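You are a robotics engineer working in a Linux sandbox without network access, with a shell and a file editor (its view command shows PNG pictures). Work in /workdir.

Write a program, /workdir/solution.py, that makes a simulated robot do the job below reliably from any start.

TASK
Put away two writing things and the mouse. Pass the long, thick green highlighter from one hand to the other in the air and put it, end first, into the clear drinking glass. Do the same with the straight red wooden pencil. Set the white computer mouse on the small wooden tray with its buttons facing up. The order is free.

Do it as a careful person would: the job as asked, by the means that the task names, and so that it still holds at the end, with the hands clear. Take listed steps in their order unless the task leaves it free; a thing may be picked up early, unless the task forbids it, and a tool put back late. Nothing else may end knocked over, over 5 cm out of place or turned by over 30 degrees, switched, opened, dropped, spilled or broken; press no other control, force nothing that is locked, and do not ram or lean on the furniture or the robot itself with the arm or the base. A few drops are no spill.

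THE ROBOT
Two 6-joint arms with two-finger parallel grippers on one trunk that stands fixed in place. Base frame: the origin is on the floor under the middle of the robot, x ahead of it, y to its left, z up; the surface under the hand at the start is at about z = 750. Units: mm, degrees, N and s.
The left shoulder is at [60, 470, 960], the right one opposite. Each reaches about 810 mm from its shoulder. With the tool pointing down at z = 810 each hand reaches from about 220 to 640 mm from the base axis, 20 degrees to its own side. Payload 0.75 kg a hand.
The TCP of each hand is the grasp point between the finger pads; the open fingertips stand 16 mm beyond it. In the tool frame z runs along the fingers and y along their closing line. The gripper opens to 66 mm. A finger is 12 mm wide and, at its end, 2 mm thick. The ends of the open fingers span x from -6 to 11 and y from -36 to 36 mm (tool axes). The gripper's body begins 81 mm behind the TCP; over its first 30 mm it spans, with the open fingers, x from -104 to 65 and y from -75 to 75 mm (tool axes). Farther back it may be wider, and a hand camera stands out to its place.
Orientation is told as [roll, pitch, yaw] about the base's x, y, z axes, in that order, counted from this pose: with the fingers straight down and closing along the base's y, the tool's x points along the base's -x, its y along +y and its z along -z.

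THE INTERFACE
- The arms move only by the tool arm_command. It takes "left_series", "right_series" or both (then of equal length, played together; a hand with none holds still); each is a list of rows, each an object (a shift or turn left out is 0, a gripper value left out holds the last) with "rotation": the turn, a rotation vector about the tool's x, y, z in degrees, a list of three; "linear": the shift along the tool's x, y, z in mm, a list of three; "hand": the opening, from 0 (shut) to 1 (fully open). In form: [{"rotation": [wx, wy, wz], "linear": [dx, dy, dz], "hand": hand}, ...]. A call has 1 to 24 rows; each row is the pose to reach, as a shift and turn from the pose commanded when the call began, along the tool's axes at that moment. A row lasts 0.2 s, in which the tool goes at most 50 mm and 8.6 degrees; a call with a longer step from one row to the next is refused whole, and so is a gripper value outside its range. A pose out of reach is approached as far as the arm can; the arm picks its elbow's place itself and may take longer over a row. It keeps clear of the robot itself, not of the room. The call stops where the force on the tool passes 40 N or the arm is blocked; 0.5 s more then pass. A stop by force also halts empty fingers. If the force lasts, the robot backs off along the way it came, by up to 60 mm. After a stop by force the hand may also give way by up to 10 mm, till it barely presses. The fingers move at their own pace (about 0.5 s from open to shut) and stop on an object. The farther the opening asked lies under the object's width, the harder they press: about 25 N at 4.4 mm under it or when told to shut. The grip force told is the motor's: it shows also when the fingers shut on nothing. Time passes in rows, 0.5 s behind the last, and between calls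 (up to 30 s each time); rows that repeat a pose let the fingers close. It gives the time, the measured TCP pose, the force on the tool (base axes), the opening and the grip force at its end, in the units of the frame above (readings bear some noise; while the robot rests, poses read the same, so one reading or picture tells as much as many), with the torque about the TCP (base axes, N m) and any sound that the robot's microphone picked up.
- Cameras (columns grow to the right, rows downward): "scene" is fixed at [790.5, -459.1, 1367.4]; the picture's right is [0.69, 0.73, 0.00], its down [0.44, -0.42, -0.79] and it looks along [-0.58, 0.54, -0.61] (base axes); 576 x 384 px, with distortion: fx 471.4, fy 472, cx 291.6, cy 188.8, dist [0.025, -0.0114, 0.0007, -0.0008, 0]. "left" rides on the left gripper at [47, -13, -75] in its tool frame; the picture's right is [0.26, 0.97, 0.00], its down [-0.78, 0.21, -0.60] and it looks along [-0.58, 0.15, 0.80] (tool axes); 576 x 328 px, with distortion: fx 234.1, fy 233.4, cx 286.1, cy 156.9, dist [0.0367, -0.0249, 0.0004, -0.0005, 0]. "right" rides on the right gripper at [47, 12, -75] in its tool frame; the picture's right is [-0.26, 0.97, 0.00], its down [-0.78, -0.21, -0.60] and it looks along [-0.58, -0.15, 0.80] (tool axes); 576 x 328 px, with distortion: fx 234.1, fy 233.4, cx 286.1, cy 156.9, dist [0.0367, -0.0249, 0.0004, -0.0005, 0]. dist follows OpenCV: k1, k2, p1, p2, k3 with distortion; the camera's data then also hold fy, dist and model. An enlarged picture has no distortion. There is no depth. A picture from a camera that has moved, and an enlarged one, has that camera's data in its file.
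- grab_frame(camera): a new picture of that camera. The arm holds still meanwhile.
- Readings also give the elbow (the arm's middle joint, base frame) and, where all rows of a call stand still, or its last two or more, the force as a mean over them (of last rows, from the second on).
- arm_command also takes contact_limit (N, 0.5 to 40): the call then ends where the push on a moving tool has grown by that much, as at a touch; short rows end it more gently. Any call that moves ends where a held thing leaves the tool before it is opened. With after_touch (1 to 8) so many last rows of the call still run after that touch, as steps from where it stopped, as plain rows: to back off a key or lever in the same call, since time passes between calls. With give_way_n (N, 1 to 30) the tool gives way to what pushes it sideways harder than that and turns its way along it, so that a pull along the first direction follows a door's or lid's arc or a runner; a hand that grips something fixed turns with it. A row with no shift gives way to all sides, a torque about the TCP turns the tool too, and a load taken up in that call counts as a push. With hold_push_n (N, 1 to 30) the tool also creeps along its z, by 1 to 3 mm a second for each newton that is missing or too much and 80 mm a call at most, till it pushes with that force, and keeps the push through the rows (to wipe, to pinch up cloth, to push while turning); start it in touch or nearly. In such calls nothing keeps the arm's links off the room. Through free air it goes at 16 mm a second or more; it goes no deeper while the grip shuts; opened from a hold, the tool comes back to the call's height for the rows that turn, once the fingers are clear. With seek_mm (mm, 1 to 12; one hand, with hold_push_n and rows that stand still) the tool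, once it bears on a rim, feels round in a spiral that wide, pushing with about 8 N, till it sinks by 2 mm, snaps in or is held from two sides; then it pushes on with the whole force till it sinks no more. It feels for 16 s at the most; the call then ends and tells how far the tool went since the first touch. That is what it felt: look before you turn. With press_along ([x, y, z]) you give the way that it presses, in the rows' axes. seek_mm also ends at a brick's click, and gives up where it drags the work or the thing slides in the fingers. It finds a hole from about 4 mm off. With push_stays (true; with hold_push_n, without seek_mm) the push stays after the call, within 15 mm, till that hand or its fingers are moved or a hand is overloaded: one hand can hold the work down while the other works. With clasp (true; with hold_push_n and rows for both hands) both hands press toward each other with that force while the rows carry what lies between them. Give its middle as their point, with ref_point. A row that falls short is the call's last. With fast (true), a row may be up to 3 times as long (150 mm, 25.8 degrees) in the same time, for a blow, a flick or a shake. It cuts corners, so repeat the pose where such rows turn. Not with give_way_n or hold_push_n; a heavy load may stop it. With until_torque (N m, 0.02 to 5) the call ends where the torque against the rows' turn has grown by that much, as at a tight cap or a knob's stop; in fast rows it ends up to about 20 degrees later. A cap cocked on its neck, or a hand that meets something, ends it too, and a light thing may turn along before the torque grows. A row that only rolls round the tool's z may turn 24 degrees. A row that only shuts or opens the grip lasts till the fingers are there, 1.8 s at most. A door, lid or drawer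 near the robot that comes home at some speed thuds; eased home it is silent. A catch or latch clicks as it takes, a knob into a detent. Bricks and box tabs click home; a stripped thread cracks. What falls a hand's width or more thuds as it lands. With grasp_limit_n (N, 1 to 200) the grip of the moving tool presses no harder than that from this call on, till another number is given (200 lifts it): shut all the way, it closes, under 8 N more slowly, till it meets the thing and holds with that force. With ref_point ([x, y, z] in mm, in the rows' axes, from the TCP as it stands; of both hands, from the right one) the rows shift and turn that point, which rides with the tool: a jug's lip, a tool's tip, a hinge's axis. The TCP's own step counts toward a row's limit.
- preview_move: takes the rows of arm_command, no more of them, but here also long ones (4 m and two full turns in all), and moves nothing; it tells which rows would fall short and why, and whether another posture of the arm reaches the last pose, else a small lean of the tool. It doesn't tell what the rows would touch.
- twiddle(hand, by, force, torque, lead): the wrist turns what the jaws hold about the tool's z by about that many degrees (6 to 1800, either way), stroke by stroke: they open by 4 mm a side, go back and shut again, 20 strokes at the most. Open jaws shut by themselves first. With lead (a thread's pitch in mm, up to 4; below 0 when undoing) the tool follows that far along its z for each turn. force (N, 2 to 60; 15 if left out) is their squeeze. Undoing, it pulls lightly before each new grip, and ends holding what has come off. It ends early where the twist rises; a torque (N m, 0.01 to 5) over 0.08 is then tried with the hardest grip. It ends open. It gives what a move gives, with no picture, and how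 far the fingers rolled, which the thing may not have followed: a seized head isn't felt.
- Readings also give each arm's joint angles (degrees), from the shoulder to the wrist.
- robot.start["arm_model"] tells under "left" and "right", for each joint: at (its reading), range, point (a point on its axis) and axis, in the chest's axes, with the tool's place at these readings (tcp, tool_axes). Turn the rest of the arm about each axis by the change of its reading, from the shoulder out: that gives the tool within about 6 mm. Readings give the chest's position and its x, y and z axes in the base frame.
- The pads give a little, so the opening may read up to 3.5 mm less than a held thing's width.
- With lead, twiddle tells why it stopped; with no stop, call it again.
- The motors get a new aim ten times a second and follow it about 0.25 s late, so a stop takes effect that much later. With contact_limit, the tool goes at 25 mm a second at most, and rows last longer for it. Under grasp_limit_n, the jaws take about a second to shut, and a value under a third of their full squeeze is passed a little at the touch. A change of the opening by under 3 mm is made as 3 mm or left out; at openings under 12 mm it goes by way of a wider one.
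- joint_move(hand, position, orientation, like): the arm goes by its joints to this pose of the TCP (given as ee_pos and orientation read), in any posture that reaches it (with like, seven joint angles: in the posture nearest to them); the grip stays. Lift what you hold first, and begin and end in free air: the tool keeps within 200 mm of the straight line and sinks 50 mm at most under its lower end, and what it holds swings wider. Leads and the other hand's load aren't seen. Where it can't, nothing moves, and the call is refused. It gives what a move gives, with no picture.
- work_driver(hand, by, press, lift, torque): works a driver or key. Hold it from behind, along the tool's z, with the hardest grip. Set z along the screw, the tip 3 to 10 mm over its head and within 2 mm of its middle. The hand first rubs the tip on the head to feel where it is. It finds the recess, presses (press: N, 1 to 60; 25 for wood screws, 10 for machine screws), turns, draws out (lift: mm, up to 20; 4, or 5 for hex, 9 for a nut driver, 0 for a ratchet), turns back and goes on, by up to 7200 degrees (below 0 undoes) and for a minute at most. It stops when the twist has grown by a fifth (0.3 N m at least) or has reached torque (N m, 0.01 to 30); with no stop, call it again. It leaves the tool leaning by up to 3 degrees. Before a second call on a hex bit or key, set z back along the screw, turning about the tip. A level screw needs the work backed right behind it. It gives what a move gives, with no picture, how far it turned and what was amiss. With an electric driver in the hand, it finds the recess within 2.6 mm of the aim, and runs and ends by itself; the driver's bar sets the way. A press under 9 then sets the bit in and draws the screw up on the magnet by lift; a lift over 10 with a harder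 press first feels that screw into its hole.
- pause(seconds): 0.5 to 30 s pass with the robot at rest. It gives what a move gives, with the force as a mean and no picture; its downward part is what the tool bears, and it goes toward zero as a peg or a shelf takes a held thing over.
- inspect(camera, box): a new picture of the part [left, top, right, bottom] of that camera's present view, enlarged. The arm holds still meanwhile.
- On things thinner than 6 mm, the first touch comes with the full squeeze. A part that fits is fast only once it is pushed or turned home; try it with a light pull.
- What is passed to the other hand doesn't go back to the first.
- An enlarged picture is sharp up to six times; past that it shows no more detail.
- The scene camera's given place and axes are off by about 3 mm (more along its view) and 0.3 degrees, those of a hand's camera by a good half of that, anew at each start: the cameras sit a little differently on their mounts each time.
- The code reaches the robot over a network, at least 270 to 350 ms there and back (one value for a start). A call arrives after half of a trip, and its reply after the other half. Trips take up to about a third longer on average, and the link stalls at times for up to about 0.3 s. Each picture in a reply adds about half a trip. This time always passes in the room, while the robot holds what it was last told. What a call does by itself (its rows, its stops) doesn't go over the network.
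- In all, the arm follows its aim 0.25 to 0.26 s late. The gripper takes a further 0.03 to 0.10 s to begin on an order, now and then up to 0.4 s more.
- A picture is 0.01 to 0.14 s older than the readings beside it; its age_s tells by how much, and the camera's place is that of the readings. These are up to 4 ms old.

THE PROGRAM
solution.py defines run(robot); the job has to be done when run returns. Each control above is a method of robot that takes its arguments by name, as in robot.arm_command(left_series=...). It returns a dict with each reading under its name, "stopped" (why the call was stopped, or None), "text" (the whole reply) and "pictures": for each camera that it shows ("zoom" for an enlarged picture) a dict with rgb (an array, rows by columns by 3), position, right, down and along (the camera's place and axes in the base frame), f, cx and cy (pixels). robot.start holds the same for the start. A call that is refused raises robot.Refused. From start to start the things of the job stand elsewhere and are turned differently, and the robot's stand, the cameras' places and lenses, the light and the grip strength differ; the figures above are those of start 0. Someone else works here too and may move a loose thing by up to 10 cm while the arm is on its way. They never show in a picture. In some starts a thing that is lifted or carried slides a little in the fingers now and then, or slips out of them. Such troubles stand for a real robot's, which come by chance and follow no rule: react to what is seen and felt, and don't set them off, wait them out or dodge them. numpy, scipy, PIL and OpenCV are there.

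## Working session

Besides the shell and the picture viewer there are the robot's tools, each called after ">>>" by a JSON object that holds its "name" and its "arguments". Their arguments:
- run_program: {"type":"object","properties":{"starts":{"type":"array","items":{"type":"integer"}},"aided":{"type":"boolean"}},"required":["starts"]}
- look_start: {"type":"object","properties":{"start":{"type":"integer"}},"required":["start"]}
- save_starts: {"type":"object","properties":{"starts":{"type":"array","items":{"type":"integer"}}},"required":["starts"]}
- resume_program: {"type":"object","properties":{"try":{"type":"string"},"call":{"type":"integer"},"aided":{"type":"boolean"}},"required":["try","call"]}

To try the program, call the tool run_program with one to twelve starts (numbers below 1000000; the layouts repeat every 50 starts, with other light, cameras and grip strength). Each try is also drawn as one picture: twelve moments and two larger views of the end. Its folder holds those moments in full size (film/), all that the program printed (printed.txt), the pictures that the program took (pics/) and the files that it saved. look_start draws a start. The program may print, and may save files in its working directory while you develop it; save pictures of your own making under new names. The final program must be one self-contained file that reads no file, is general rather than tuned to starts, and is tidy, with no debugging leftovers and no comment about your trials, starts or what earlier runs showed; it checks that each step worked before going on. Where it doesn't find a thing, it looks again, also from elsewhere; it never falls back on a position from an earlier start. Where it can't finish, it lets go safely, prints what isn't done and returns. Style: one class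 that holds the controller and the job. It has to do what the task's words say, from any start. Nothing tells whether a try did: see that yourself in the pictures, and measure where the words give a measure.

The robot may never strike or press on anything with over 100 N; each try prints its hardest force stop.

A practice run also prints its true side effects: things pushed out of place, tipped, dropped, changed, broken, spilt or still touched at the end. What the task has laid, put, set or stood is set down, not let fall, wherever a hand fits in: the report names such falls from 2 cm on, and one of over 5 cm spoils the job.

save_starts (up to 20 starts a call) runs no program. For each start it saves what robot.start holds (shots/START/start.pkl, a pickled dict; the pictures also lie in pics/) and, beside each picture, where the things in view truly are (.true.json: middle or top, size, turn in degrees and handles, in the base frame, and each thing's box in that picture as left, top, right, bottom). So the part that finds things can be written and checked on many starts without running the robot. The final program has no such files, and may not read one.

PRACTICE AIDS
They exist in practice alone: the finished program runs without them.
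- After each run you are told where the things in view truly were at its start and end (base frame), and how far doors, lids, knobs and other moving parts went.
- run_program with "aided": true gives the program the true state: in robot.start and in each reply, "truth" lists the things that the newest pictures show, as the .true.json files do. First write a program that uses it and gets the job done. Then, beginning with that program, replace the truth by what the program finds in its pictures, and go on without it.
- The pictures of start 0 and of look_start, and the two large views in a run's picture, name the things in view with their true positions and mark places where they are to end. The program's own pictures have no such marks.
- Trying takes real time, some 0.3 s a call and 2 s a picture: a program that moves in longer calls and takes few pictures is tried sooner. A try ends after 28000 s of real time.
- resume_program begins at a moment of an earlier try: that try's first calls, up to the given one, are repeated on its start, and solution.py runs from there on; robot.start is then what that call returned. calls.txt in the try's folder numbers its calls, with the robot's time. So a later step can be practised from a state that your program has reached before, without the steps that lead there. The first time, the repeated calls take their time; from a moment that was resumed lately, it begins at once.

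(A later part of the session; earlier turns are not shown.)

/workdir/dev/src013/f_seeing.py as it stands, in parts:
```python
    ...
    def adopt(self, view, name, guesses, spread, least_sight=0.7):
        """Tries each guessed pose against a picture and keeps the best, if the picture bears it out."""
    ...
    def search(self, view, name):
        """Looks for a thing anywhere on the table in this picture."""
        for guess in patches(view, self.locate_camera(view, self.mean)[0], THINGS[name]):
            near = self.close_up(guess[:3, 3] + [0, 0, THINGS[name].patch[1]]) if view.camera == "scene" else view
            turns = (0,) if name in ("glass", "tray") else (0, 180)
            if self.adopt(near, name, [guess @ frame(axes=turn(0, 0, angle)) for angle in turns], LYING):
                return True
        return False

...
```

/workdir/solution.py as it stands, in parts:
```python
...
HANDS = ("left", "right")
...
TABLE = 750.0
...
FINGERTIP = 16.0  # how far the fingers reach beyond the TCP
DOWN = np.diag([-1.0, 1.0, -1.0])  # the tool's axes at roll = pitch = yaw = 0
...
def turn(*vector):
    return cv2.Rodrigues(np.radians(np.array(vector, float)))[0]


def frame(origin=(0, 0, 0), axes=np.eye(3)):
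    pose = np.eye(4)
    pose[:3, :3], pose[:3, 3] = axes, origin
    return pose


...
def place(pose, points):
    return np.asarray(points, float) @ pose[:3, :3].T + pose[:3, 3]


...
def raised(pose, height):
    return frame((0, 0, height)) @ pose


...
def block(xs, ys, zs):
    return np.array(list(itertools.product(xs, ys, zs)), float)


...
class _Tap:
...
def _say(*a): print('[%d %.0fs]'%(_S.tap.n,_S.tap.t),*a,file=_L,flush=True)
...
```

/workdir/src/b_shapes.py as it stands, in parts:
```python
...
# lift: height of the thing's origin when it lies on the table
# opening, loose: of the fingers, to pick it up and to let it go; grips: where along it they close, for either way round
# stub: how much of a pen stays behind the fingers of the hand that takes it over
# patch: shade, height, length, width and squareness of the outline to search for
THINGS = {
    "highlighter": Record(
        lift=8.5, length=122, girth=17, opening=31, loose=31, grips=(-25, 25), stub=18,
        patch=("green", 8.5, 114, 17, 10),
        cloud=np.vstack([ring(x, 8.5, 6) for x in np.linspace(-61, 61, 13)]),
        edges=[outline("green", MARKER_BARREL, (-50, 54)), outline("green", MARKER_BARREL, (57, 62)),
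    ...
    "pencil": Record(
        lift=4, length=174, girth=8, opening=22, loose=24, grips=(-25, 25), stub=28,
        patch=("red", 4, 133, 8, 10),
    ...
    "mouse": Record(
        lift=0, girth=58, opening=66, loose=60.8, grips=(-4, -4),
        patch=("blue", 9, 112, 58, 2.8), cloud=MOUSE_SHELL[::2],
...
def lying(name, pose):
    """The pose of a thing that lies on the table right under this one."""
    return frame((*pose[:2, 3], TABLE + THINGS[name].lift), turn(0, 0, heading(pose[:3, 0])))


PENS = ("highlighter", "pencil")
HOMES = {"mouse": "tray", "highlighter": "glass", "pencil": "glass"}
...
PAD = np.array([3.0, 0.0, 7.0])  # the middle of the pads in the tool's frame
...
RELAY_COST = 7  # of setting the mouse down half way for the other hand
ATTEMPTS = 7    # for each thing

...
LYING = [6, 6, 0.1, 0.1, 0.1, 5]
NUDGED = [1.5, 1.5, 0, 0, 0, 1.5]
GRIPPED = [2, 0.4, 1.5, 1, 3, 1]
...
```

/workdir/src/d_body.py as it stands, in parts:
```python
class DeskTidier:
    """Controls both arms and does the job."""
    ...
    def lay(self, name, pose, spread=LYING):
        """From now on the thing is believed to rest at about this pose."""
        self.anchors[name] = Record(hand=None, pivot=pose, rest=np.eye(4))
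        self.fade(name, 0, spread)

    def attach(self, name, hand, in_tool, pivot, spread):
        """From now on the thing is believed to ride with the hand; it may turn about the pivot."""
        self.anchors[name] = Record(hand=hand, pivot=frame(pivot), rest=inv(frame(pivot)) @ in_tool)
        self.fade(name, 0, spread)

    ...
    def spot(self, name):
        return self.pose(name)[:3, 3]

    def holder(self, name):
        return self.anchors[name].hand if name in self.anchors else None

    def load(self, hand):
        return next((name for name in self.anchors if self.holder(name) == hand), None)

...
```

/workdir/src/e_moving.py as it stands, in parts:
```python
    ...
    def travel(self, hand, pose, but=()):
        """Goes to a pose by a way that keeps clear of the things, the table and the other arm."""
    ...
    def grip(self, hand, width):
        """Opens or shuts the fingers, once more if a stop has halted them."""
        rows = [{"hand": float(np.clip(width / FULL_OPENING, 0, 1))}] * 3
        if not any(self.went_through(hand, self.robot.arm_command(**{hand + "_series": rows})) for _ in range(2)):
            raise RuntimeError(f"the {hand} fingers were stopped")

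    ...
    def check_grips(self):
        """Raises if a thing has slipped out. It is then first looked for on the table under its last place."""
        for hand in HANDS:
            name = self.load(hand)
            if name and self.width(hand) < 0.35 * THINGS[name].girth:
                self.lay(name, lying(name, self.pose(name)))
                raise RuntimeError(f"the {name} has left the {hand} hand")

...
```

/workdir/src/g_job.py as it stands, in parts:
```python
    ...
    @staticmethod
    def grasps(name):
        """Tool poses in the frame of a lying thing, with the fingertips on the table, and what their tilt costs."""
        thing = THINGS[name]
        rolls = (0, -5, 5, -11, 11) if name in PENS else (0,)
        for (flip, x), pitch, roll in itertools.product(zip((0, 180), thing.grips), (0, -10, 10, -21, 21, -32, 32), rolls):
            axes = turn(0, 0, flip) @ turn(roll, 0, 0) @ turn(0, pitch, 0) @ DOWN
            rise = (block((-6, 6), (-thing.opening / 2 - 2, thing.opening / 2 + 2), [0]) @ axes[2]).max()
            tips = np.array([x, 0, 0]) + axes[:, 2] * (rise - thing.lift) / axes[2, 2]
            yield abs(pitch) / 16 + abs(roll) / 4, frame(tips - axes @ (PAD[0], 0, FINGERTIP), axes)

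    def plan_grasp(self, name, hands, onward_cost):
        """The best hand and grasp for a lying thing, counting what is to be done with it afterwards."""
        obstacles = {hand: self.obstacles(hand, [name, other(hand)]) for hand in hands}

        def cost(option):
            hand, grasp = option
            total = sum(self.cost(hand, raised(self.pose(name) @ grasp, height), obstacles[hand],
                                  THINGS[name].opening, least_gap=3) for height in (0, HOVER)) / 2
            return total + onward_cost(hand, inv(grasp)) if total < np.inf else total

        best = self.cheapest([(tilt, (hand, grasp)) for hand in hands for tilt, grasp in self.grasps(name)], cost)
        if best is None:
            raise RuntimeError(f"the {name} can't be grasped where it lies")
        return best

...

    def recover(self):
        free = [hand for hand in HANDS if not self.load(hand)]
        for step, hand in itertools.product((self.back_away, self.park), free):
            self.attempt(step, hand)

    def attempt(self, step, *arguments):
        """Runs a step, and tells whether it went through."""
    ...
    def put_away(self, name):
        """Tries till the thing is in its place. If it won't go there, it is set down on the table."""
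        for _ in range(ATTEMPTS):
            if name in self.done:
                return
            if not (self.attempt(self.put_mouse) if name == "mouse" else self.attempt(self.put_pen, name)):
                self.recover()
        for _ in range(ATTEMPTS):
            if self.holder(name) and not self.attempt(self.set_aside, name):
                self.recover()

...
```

View /workdir/runs/017_start10/film.png

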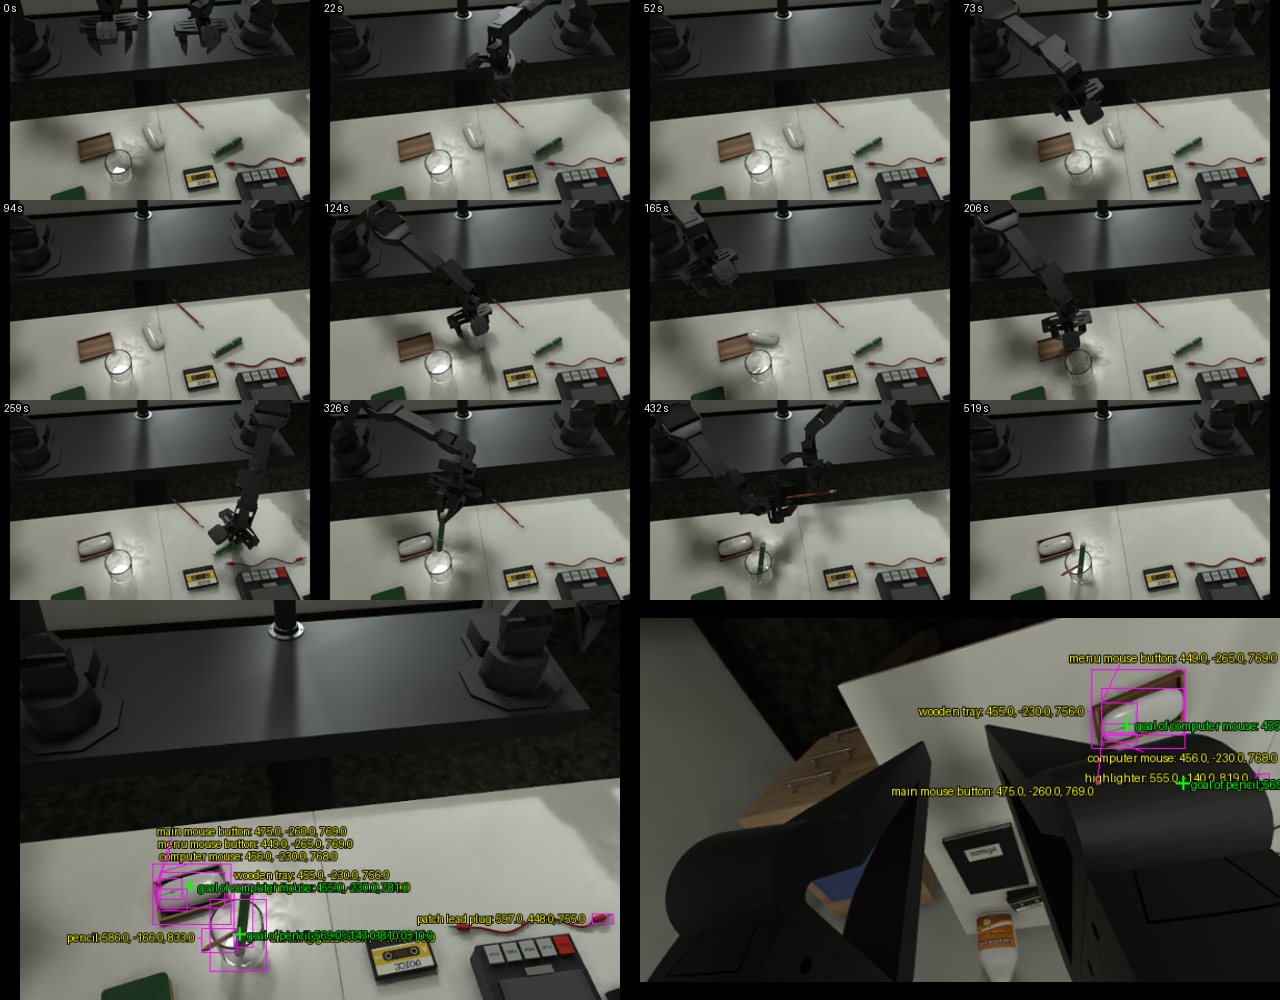

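```bash
cd /workdir && python3 - <<'EOF'
def sub(f,a,b,n=1):
    s=open('src/'+f).read(); assert s.count(a)==n,(f,a,s.count(a)); open('src/'+f,'w').write(s.replace(a,b))
sub('b_shapes.py','''# opening, loose: of the fingers, to pick it up and to let it go; grips: where along it they close, for either way round
''','''# opening, loose: of the fingers, to pick it up and to let it go
# grips: how far behind its middle and how high over its underside the fingertips close, the best first
''')
sub('b_shapes.py','loose=31, grips=(-25, 25), stub=18,','loose=31, stub=18, grips=[(25, 0), (42, 0), (5, 0), (25, 3), (42, 3)],')
sub('b_shapes.py','loose=24, grips=(-25, 25), stub=28,','loose=24, stub=28, grips=[(25, 0), (45, 0), (5, 0), (62, 0)],')
sub('b_shapes.py','loose=60.8, grips=(-4, -4),','loose=60.8, grips=[(4, 0), (4, 3), (18, 0), (18, 3), (4, 6), (4, 9)],')
sub('b_shapes.py','''NUDGED = [''','''PROPPED = [8, 8, 6, 7, 7, 6]
NUDGED = [''')
s=open('src/g_job.py').read()
a=s.index('    def grasps(name'); b=s.index('    def plan_grasp(')
s=s[:a]+'''    def grasps(name):
        """Tool poses in the frame of a lying thing, each with a cost for its tilt and its place."""
        thing = THINGS[name]
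        rolls = (0, -5, 5, -11, 11) if name in PENS else (0,)
        corners = block((-6, 6), (-thing.opening / 2 - 2, thing.opening / 2 + 2), [0])
        for (rank, (back, up)), flip, pitch, roll in itertools.product(
                enumerate(thing.grips), (0, 180), (0, -10, 10, -21, 21, -32, 32), rolls):
            axes = turn(0, 0, flip) @ turn(roll, 0, 0) @ turn(0, pitch, 0) @ DOWN
            x = back if flip and name in PENS else -back
            tips = np.array([x, 0, 0]) + axes[:, 2] * ((corners @ axes[2]).max() + up - thing.lift) / axes[2, 2]
            yield 3 * rank + abs(pitch) / 16 + abs(roll) / 4, frame(tips - axes @ (PAD[0], 0, FINGERTIP), axes)

'''+s[b:]
open('src/g_job.py','w').write(s)
sub('d_body.py','''    def attach(self''','''    def resting(self, name, pose):
        """The pose and the spread for a thing that has come down about here: on the table, or partly on another."""
        pose = lying(name, pose)
        plan = place(pose, THINGS[name].cloud)[:, :2]
        for each in self.anchors if name in HOMES else ():
            under = place(self.pose(each), THINGS[each].cloud)
            if each != name and under[:, 2].max() < TABLE + 35 and cdist(plan, under[:, :2]).min() < 7:
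                return raised(pose, 8), np.multiply(PROPPED, [1, 1, 1, 0.01 if name in PENS else 1, 1, 1])
        return pose, LYING

    def attach(self''')
sub('e_moving.py','self.lay(name, lying(name, self.pose(name)))','self.lay(name, *self.resting(name, self.pose(name)))')
sub('f_seeing.py','''            if self.adopt(near, name, [guess @ frame(axes=turn(0, 0, angle)) for angle in turns], LYING):
''','''            guess, spread = self.resting(name, guess)
            if self.adopt(near, name, [guess @ frame(axes=turn(0, 0, angle)) for angle in turns], spread):
''')
sub('g_job.py','''    def recover(self):
        free = [hand for hand in HANDS if not self.load(hand)]
        for step, hand in itertools.product((self.back_away, self.park), free):
            self.attempt(step, hand)
''','''    def recover(self, name):
        """Clears the free hands away. A thing that was lost near its place may have come to rest in it."""
        free = [hand for hand in HANDS if not self.load(hand)]
        for step, hand in itertools.product((self.back_away, self.park), free):
            self.attempt(step, hand)
        if {name, HOMES[name]} <= set(self.anchors) and len(free) == 2 and (name == "mouse" or name in self.takers):
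            if norm((self.spot(name) - self.spot(HOMES[name]))[:2]) < (90 if name in PENS else 40):
                self.attempt(self.check_home, name, "scene")
''')
sub('g_job.py','self.recover()','self.recover(name)',2)
EOF
cat > dev/drop_mouse.py <<'EOF'

# deliberate drops of the mouse near the tray
def run(robot):
    _S.tap=_Tap(robot); job=DeskTidier(_S.tap)
    rng=np.random.default_rng(int(abs(robot.start['left_ee_pos'][0])*10)+SEED)
    verify=job.verify; n=[0]
    def v(names,cams):
        if names==['mouse','tray'] and not n[0]:
            n[0]=1; hand=job.holder('mouse'); p=job.pose(hand)
            d=first-job.spot('tray'); d[2]=0; d=turn(0,0,rng.uniform(-25,25))@d/norm(d)*rng.uniform(15,70); yaw=rng.uniform(-35,35)
            try: job.travel(hand,frame(p[:3,3]+d+[0,0,6],turn(0,0,yaw)@p[:3,:3]))
            except RuntimeError: pass
            _say('NOTE drop',d,yaw); job.grip(hand,66); job.grip(hand,0); job.check_grips()
        return verify(names,cams)
    job.verify=v
    try:
        job.attempt(job.prepare); first=job.spot('mouse'); job.put_away('mouse'); print('done',job.done)
        for h in HANDS: job.attempt(job.park,h)
    except Exception:
        _say(traceback.format_exc()); print(traceback.format_exc()[-600:])
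    pickle.dump(_S.tap.log,open('log.pkl','wb'))
SEED=0
EOF
sed -i 's/^ATTEMPTS = 7 /ATTEMPTS = 7 /' src/b_shapes.py; ./build.sh; cat dev/drop_mouse.py >> solution.py; echo "ATTEMPTS=3" >> solution.py; python3 -m py_compile solution.py
```

```text
(no output)
```

>>> {"name": "run_program", "arguments": {"starts": [19,20,21,22,24,25], "aided": true}}

```text
start 19: the program ran to its end; ended at 217 s after 101 calls; force stops 0; side effects: none; picture: runs/018_start19/film.png
truly, at the start (base frame, mm): highlighter middle [466.0, 146.0, 758.0], turned -50.0 degrees; drinking glass middle [531.0, -215.0, 796.0], turned -107.0 degrees; pencil middle [382.0, 214.0, 754.0], turned -96.0 degrees; computer mouse middle [397.0, -5.0, 761.0], turned -143.0 degrees; wooden tray middle [381.0, -269.0, 756.0], turned 148.0 degrees; menu mouse button middle [406.0, -39.0, 761.0], slid to -0.0 (shut 0.0, open 1.0); main mouse button middle [427.0, -23.0, 761.0], slid to -0.0 (shut 0.0, open 1.0); sponge middle [640.0, -300.0, 766.0]
truly, at the end (base frame, mm): highlighter middle [466.0, 146.0, 758.0], turned -50.0 degrees; drinking glass middle [531.0, -215.0, 796.0], turned -107.0 degrees; pencil middle [382.0, 214.0, 754.0], turned -96.0 degrees; computer mouse middle [382.0, -269.0, 768.0], turned 58.0 degrees; wooden tray middle [381.0, -270.0, 756.0], turned 148.0 degrees; main mouse button middle [347.0, -262.0, 770.0], slid to -0.0 (shut 0.0, open 1.0); scroll wheel middle [358.0, -254.0, 772.0], turned to 0.0 degrees (shut 0.0, open 360.0); menu mouse button middle [361.0, -240.0, 769.0], slid to -0.0 (shut 0.0, open 1.0)
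truly, parts that move: menu mouse button slides from 0 (shut) to 1 (open) mm: -0 at the start, -0 to -0 on the way, -0 at the end; main mouse button slides from 0 (shut) to 1 (open) mm: -0 at the start, -0 to -0 on the way, -0 at the end; recorder stop key slides from 0 (shut) to 3 (open) mm: -0 at the start, -0 to -0 on the way, -0 at the end; recorder forward key slides from 0 (shut) to 3 (open) mm: -0 at the start, -0 to -0 on the way, -0 at the end; recorder rewind key slides from 0 (shut) to 3 (open) mm: -0 at the start, -0 to -0 on the way, -0 at the end; recorder play key slides from 0 (shut) to 3 (open) mm: -0 at the start, -0 to -0 on the way, -0 at the end; recorder record key slides from 0 (shut) to 3 (open) mm: -0 at the start, -0 to -0 on the way, -0 at the end; recorder lid turns from 0 (shut) to 95 (open) degrees: -0 at the start, -0 to -0 on the way, -0 at the end
the mouse has left the right hand
done {'mouse'}

start 20: the program ran to its end; ended at 203 s after 105 calls; force stops 0; side effects: none; picture: runs/018_start20/film.png
truly, at the start (base frame, mm): highlighter middle [447.0, 237.0, 758.0], turned -27.0 degrees; drinking glass middle [471.0, -56.0, 796.0], turned 110.0 degrees; pencil middle [277.0, 283.0, 754.0], turned 104.0 degrees; computer mouse middle [361.0, -5.0, 761.0], turned 0.0 degrees; wooden tray middle [394.0, -281.0, 756.0], turned -160.0 degrees; main mouse button middle [347.0, 28.0, 761.0], slid to -0.0 (shut 0.0, open 1.0); scroll wheel middle [361.0, 23.0, 763.0], turned to -0.0 degrees (shut 0.0, open 360.0); menu mouse button middle [374.0, 28.0, 761.0], slid to -0.0 (shut 0.0, open 1.0); patch lead plug middle [531.0, 257.0, 755.0], turned -11.0 degrees; cassette middle [565.0, 150.0, 756.0],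 turned -87.0 degrees; recorder stop key middle [605.0, 276.0, 806.0], slid to -0.0 (shut 0.0, open 3.0); recorder forward key middle [605.0, 303.0, 806.0], slid to -0.0 (shut 0.0, open 3.0); recorder rewind key middle [605.0, 330.0, 806.0], slid to -0.0 (shut 0.0, open 3.0); recorder play key middle [605.0, 357.0, 806.0], slid to -0.0 (shut 0.0, open 3.0); patch lead middle [543.0, 379.0, 753.0]; recorder record key middle [605.0, 384.0, 806.0], slid to -0.0 (shut 0.0, open 3.0)
truly, at the end (base frame, mm): highlighter middle [447.0, 237.0, 758.0], turned -27.0 degrees; drinking glass middle [471.0, -56.0, 796.0], turned 110.0 degrees; pencil middle [277.0, 283.0, 754.0], turned 104.0 degrees; computer mouse middle [393.0, -280.0, 768.0], turned -70.0 degrees; wooden tray middle [394.0, -280.0, 756.0], turned -160.0 degrees; menu mouse button middle [428.0, -281.0, 769.0], slid to -0.0 (shut 0.0, open 1.0); main mouse button middle [419.0, -256.0, 769.0], slid to -0.0 (shut 0.0, open 1.0); patch lead plug middle [547.0, 498.0, 755.0], turned -171.0 degrees; patch lead middle [543.0, 379.0, 753.0]; recorder record key middle [605.0, 384.0, 806.0], slid to -0.0 (shut 0.0, open 3.0); recorder play key middle [605.0, 357.0, 806.0], slid to -0.0 (shut 0.0, open 3.0); recorder rewind key middle [605.0, 330.0, 806.0], slid to -0.0 (shut 0.0, open 3.0); recorder forward key middle [605.0, 303.0, 806.0], slid to -0.0 (shut 0.0, open 3.0)
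truly, parts that move: main mouse button slides from 0 (shut) to 1 (open) mm: -0 at the start, -0 to -0 on the way, -0 at the end; scroll wheel turns from 0 (shut) to 360 (open) degrees: -0 at the start, -0 to -0 on the way, 0 at the end; menu mouse button slides from 0 (shut) to 1 (open) mm: -0 at the start, -0 to -0 on the way, -0 at the end; recorder stop key slides from 0 (shut) to 3 (open) mm: -0 at the start, -0 to -0 on the way, -0 at the end; recorder forward key slides from 0 (shut) to 3 (open) mm: -0 at the start, -0 to -0 on the way, -0 at the end; recorder rewind key slides from 0 (shut) to 3 (open) mm: -0 at the start, -0 to -0 on the way, -0 at the end; recorder play key slides from 0 (shut) to 3 (open) mm: -0 at the start, -0 to -0 on the way, -0 at the end; recorder record key slides from 0 (shut) to 3 (open) mm: -0 at the start, -0 to -0 on the way, -0 at the end
the mouse has left the right hand
done {'mouse'}

start 21: the program ran to its end; ended at 199 s after 99 calls; force stops 0; side effects: none; picture: runs/018_start21/film.png
truly, at the start (base frame, mm): highlighter middle [375.0, 181.0, 758.0], turned 96.0 degrees; drinking glass middle [486.0, 5.0, 796.0], turned -12.0 degrees; pencil middle [316.0, 203.0, 754.0], turned -101.0 degrees; computer mouse middle [291.0, -14.0, 761.0], turned 13.0 degrees; wooden tray middle [460.0, -198.0, 756.0], turned -42.0 degrees; menu mouse button middle [297.0, 21.0, 761.0], slid to -0.0 (shut 0.0, open 1.0); main mouse button middle [271.0, 15.0, 761.0], slid to -0.0 (shut 0.0, open 1.0); patch lead plug middle [531.0, 257.0, 755.0], turned -11.0 degrees; cassette middle [565.0, 150.0, 756.0], turned -87.0 degrees; recorder stop key middle [605.0, 276.0, 806.0], slid to -0.0 (shut 0.0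, open 3.0); sponge middle [590.0, -250.0, 766.0]; recorder forward key middle [605.0, 303.0, 806.0], slid to -0.0 (shut 0.0, open 3.0); recorder rewind key middle [605.0, 330.0, 806.0], slid to -0.0 (shut 0.0, open 3.0); recorder play key middle [605.0, 357.0, 806.0], slid to -0.0 (shut 0.0, open 3.0); patch lead middle [543.0, 379.0, 753.0]; recorder record key middle [605.0, 384.0, 806.0], slid to -0.0 (shut 0.0, open 3.0)
truly, at the end (base frame, mm): highlighter middle [375.0, 181.0, 758.0], turned 96.0 degrees; drinking glass middle [486.0, 5.0, 796.0], turned -12.0 degrees; pencil middle [316.0, 203.0, 754.0], turned -101.0 degrees; computer mouse middle [447.0, -190.0, 769.0], turned 38.0 degrees; wooden tray middle [459.0, -199.0, 756.0], turned -42.0 degrees; patch lead plug middle [547.0, 498.0, 755.0], turned -171.0 degrees; patch lead middle [543.0, 379.0, 753.0]; recorder record key middle [605.0, 384.0, 806.0], slid to -0.0 (shut 0.0, open 3.0); recorder play key middle [605.0, 357.0, 806.0], slid to -0.0 (shut 0.0, open 3.0); recorder rewind key middle [605.0, 330.0, 806.0], slid to -0.0 (shut 0.0, open 3.0); usb stick middle [571.0, 583.0, 754.0], turned -70.0 degrees; main mouse button middle [416.0, -172.0, 773.0], slid to -0.0 (shut 0.0, open 1.0); recorder forward key middle [605.0, 303.0, 806.0], slid to -0.0 (shut 0.0, open 3.0); scroll wheel middle [429.0, -168.0, 774.0], turned to -0.0 degrees (shut 0.0, open 360.0)
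truly, parts that move: menu mouse button slides from 0 (shut) to 1 (open) mm: -0 at the start, -0 to -0 on the way, -0 at the end; main mouse button slides from 0 (shut) to 1 (open) mm: -0 at the start, -0 to -0 on the way, -0 at the end; recorder stop key slides from 0 (shut) to 3 (open) mm: -0 at the start, -0 to -0 on the way, -0 at the end; recorder forward key slides from 0 (shut) to 3 (open) mm: -0 at the start, -0 to -0 on the way, -0 at the end; recorder rewind key slides from 0 (shut) to 3 (open) mm: -0 at the start, -0 to -0 on the way, -0 at the end; recorder play key slides from 0 (shut) to 3 (open) mm: -0 at the start, -0 to -0 on the way, -0 at the end; recorder record key slides from 0 (shut) to 3 (open) mm: -0 at the start, -0 to -0 on the way, -0 at the end; scroll wheel turns from 0 (shut) to 360 (open) degrees: -0 at the start, -0 to -0 on the way, -0 at the end
the mouse has left the right hand
the mouse has left the right hand
done {'mouse'}

start 22: the program ran to its end; ended at 218 s after 109 calls; force stops 0; side effects: none; picture: runs/018_start22/film.png
truly, at the start (base frame, mm): highlighter middle [490.0, 137.0, 758.0], turned -121.0 degrees; drinking glass middle [561.0, -29.0, 796.0], turned 148.0 degrees; pencil middle [418.0, 308.0, 754.0], turned 44.0 degrees; computer mouse middle [393.0, 8.0, 761.0], turned 134.0 degrees; wooden tray middle [403.0, -227.0, 756.0], turned 79.0 degrees; main mouse button middle [379.0, -24.0, 761.0], slid to -0.0 (shut 0.0, open 1.0); scroll wheel middle [373.0, -11.0, 763.0], turned to -0.0 degrees (shut 0.0, open 360.0); menu mouse button middle [360.0, -5.0, 761.0], slid to -0.0 (shut 0.0, open 1.0); patch lead plug middle [581.0, 257.0, 755.0], turned -11.0 degrees; recorder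 stop key middle [655.0, 276.0, 806.0], slid to -0.0 (shut 0.0, open 3.0); cassette middle [615.0, 150.0, 756.0], turned -87.0 degrees; recorder forward key middle [655.0, 303.0, 806.0], slid to -0.0 (shut 0.0, open 3.0); recorder rewind key middle [655.0, 330.0, 806.0], slid to -0.0 (shut 0.0, open 3.0); recorder play key middle [655.0, 357.0, 806.0], slid to -0.0 (shut 0.0, open 3.0); patch lead middle [593.0, 379.0, 753.0]; recorder record key middle [655.0, 384.0, 806.0], slid to -0.0 (shut 0.0, open 3.0)
truly, at the end (base frame, mm): highlighter middle [490.0, 137.0, 758.0], turned -121.0 degrees; drinking glass middle [561.0, -29.0, 796.0], turned 148.0 degrees; pencil middle [418.0, 308.0, 754.0], turned 44.0 degrees; computer mouse middle [399.0, -229.0, 768.0], turned 169.0 degrees; wooden tray middle [399.0, -229.0, 756.0], turned 79.0 degrees; menu mouse button middle [380.0, -259.0, 770.0], slid to -0.0 (shut 0.0, open 1.0); scroll wheel middle [394.0, -257.0, 771.0], turned to -0.0 degrees (shut 0.0, open 360.0); main mouse button middle [406.0, -264.0, 768.0], slid to -0.0 (shut 0.0, open 1.0); patch lead plug middle [597.0, 498.0, 755.0], turned -171.0 degrees
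truly, parts that move: main mouse button slides from 0 (shut) to 1 (open) mm: -0 at the start, -0 to -0 on the way, -0 at the end; scroll wheel turns from 0 (shut) to 360 (open) degrees: -0 at the start, -0 to -0 on the way, -0 at the end; menu mouse button slides from 0 (shut) to 1 (open) mm: -0 at the start, -0 to -0 on the way, -0 at the end; recorder stop key slides from 0 (shut) to 3 (open) mm: -0 at the start, -0 to -0 on the way, -0 at the end; recorder forward key slides from 0 (shut) to 3 (open) mm: -0 at the start, -0 to -0 on the way, -0 at the end; recorder rewind key slides from 0 (shut) to 3 (open) mm: -0 at the start, -0 to -0 on the way, -0 at the end; recorder play key slides from 0 (shut) to 3 (open) mm: -0 at the start, -0 to -0 on the way, -0 at the end; recorder record key slides from 0 (shut) to 3 (open) mm: -0 at the start, -0 to -0 on the way, -0 at the end
the mouse has left the right hand
done {'mouse'}

start 24: the program ran to its end; ended at 218 s after 105 calls; force stops 0; side effects: none; picture: runs/018_start24/film.png
truly, at the start (base frame, mm): highlighter middle [378.0, 132.0, 758.0], turned -99.0 degrees; drinking glass middle [451.0, -45.0, 796.0], turned 93.0 degrees; pencil middle [249.0, 202.0, 754.0], turned -135.0 degrees; computer mouse middle [266.0, -76.0, 761.0], turned -171.0 degrees; wooden tray middle [263.0, -221.0, 756.0], turned -28.0 degrees; main mouse button middle [285.0, -106.0, 761.0], slid to -0.0 (shut 0.0, open 1.0); menu mouse button middle [258.0, -110.0, 761.0], slid to -0.0 (shut 0.0, open 1.0); patch lead plug middle [481.0, 207.0, 755.0], turned -11.0 degrees; recorder stop key middle [555.0, 226.0, 806.0], slid to -0.0 (shut 0.0, open 3.0); recorder forward key middle [555.0,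 253.0, 806.0], slid to -0.0 (shut 0.0, open 3.0); cassette middle [515.0, 100.0, 756.0], turned -87.0 degrees; recorder rewind key middle [555.0, 280.0, 806.0], slid to -0.0 (shut 0.0, open 3.0); recorder play key middle [555.0, 307.0, 806.0], slid to -0.0 (shut 0.0, open 3.0); patch lead middle [493.0, 329.0, 753.0]; recorder record key middle [555.0, 334.0, 806.0], slid to -0.0 (shut 0.0, open 3.0); sponge middle [540.0, -300.0, 766.0]
truly, at the end (base frame, mm): highlighter middle [378.0, 132.0, 758.0], turned -99.0 degrees; drinking glass middle [451.0, -45.0, 796.0], turned 93.0 degrees; pencil middle [249.0, 202.0, 754.0], turned -135.0 degrees; computer mouse middle [264.0, -216.0, 768.0], turned 63.0 degrees; wooden tray middle [263.0, -217.0, 756.0], turned -28.0 degrees; patch lead plug middle [497.0, 448.0, 755.0], turned -171.0 degrees; usb stick middle [521.0, 533.0, 754.0], turned -70.0 degrees; recorder record key middle [555.0, 334.0, 806.0], slid to -0.0 (shut 0.0, open 3.0); patch lead middle [493.0, 329.0, 753.0]; recorder play key middle [555.0, 307.0, 806.0], slid to -0.0 (shut 0.0, open 3.0); main mouse button middle [229.0, -213.0, 768.0], slid to -0.0 (shut 0.0, open 1.0); recorder rewind key middle [555.0, 280.0, 806.0], slid to -0.0 (shut 0.0, open 3.0); menu mouse button middle [241.0, -189.0, 769.0], slid to -0.0 (shut 0.0, open 1.0); sponge middle [540.0, -300.0, 766.0]; recorder forward key middle [555.0, 253.0, 806.0], slid to -0.0 (shut 0.0, open 3.0); recorder stop key middle [555.0, 226.0, 806.0], slid to -0.0 (shut 0.0, open 3.0)
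truly, parts that move: main mouse button slides from 0 (shut) to 1 (open) mm: -0 at the start, -0 to -0 on the way, -0 at the end; menu mouse button slides from 0 (shut) to 1 (open) mm: -0 at the start, -0 to -0 on the way, -0 at the end; recorder stop key slides from 0 (shut) to 3 (open) mm: -0 at the start, -0 to -0 on the way, -0 at the end; recorder forward key slides from 0 (shut) to 3 (open) mm: -0 at the start, -0 to -0 on the way, -0 at the end; recorder rewind key slides from 0 (shut) to 3 (open) mm: -0 at the start, -0 to -0 on the way, -0 at the end; recorder play key slides from 0 (shut) to 3 (open) mm: -0 at the start, -0 to -0 on the way, -0 at the end; recorder record key slides from 0 (shut) to 3 (open) mm: -0 at the start, -0 to -0 on the way, -0 at the end; scroll wheel turns from 0 (shut) to 360 (open) degrees: -0 at the start, -0 to -0 on the way, 0 at the end
the mouse has left the right hand
done {'mouse'}

start 25: the program ran to its end; ended at 276 s after 138 calls; force stops 0; side effects: none; picture: runs/018_start25/film.png
truly, at the start (base frame, mm): highlighter middle [444.0, 106.0, 758.0], turned -165.0 degrees; drinking glass middle [486.0, -135.0, 796.0], turned -51.0 degrees; pencil middle [344.0, 218.0, 754.0], turned -150.0 degrees; computer mouse middle [409.0, 0.0, 761.0], turned 45.0 degrees; wooden tray middle [335.0, -312.0, 756.0], turned 139.0 degrees; main mouse button middle [376.0, 14.0, 761.0], slid to -0.0 (shut 0.0, open 1.0); scroll wheel middle [389.0, 20.0, 763.0], turned to -0.0 degrees (shut 0.0, open 360.0); menu mouse button middle [395.0, 32.0, 761.0], slid to -0.0 (shut 0.0, open 1.0); sponge middle [590.0, -300.0, 766.0]; patch lead plug middle [531.0, 207.0, 755.0], turned -11.0 degrees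; cassette middle [565.0, 100.0, 756.0], turned -87.0 degrees; rechargeable battery middle [700.0, -90.0, 757.0], turned -90.0 degrees
truly, at the end (base frame, mm): highlighter middle [444.0, 106.0, 758.0], turned -165.0 degrees; drinking glass middle [486.0, -135.0, 796.0], turned -51.0 degrees; pencil middle [344.0, 218.0, 754.0], turned -150.0 degrees; computer mouse middle [333.0, -313.0, 769.0], turned 50.0 degrees; wooden tray middle [334.0, -313.0, 756.0], turned 139.0 degrees; main mouse button middle [299.0, -302.0, 769.0], slid to -0.0 (shut 0.0, open 1.0); scroll wheel middle [311.0, -295.0, 772.0], turned to 0.0 degrees (shut 0.0, open 360.0); menu mouse button middle [317.0, -282.0, 770.0], slid to -0.0 (shut 0.0, open 1.0); patch lead plug middle [547.0, 448.0, 755.0], turned -171.0 degrees; recorder record key middle [605.0, 334.0, 806.0], slid to -0.0 (shut 0.0, open 3.0); patch lead middle [543.0, 329.0, 753.0]; recorder play key middle [605.0, 307.0, 806.0], slid to -0.0 (shut 0.0, open 3.0)
truly, parts that move: main mouse button slides from 0 (shut) to 1 (open) mm: -0 at the start, -0 to -0 on the way, -0 at the end; scroll wheel turns from 0 (shut) to 360 (open) degrees: -0 at the start, -0 to -0 on the way, 0 at the end; menu mouse button slides from 0 (shut) to 1 (open) mm: -0 at the start, -0 to -0 on the way, -0 at the end; recorder record key slides from 0 (shut) to 3 (open) mm: -0 at the start, -0 to -0 on the way, -0 at the end; recorder play key slides from 0 (shut) to 3 (open) mm: -0 at the start, -0 to -0 on the way, -0 at the end; recorder stop key slides from 0 (shut) to 3 (open) mm: -0 at the start, -0 to -0 on the way, -0 at the end; recorder forward key slides from 0 (shut) to 3 (open) mm: -0 at the start, -0 to -0 on the way,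 -0 at the end; recorder rewind key slides from 0 (shut) to 3 (open) mm: -0 at the start, -0 to -0 on the way, -0 at the end
the mouse has left the right hand
the mouse has left the right hand
done {'mouse'}
```

```bash
cd /workdir; ls; ls runs | tail -20; cat build.sh; wc -l src/*.py; python3 dev/s.py 18
```

```text
__pycache__
build.sh
cases
dev
pics
runs
shots
solution.py
src
start0
014_start17
014_start23
014_start27
015_start14
016_start14
016_start23
017_start10
017_start11
017_start12
017_start15
017_start16
017_start7
017_start8
017_start9
018_start19
018_start20
018_start21
018_start22
018_start24
018_start25
#!/bin/bash
cd /workdir; cat src/[a-g]_*.py > solution.py; [ "$1" = final ] || cat dev/tail.py >> solution.py; python3 -m py_compile solution.py
  100 src/a_geometry.py
  130 src/b_shapes.py
  148 src/c_pictures.py
  269 src/d_body.py
  255 src/e_moving.py
  156 src/f_seeing.py
  358 src/g_job.py
 1416 total
== 018_start19
[63 135s] NOTE drop [ 7.1 46.8  0. ] -15.662421275706954
[65 138s]   !! put_mouse [] the mouse has left the right hand
== 018_start20
[71 142s] NOTE drop [10.2 62.6  0. ] 5.493796302079559
[73 145s]   !! put_mouse [] the mouse has left the right hand
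== 018_start21
[66 134s] NOTE drop [-49.3  37.4   0. ] -21.353101646639963
[68 138s]   !! put_mouse [] the mouse has left the right hand
[93 186s] STOP stopped in row 9 (right hand): the held thing left the tool; the commanded pose is now the measured one
[93 186s]   !! send ['right'] the mouse has left the right hand
[95 191s] slide right [ 444.8 -187.   860.7] miss [ 2.2  4.  11.2] [-1.5  0.   0.7] q [ 45  29  87 -21  62  94] w 12.1 F [-1.1, -2.1, -9.7] cpu 0.0
== 018_start22
[56 118s] slide right [397.4   9.8 788.1] miss [-1.3 -2.3 -6.5] [0.2 0.5 0. ] q [55 62 41  1 76 12] w 66.0 F [15.5, 22.3, -3.5] cpu 0.0
[71 148s] NOTE drop [-19.7  49.5   0. ] -33.41794489314514
[73 151s]   !! put_mouse [] the mouse has left the right hand
== 018_start24
[63 132s] NOTE drop [-5.  50.7  0. ] 27.46672177442278
[65 136s]   !! put_mouse [] the mouse has left the right hand
== 018_start25
[67 146s] NOTE drop [ 7.6 62.9  0. ] -14.42140724758793
[69 149s]   !! put_mouse [] the mouse has left the right hand
[86 183s] slide right [ 355.4 -230.7  772.1] miss [5.4 3.  2.5] [ 1.3 -0.3  0.3] q [ 41  32 104  -5  55 -77] w 66.0 F [-4.4, -3.0, 5.9] cpu 0.0
[91 194s] STOP stopped in row 15 (right hand): the held thing left the tool; the commanded pose is now the measured one
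[91 194s]   !! send ['right'] the mouse has left the right hand
[93 199s] slide right [ 361.8 -244.1  861.5] miss [4.2 3.  6.5] [ 0.4 -1.   0.4] q [ 38  18 104  -4  64 -40] w 11.9 F [1.5, 0.3, -10.2] cpu 0.0
[112 222s]   adopt mouse right True  [ 386. -250.  758.] sup 0.43 (array([ 385.2, -252.8,  753. ]), [0.56, -0.83, 0.04])
[122 243s] slide right [ 378.5 -238.1  770.8] miss [1.2 4.3 1.3] [ 0.7 -0.5  0.1] q [ 48  35 102 -28  58 -58] w 66.0 F [-7.6, -7.9, 6.3] cpu 0.0
```

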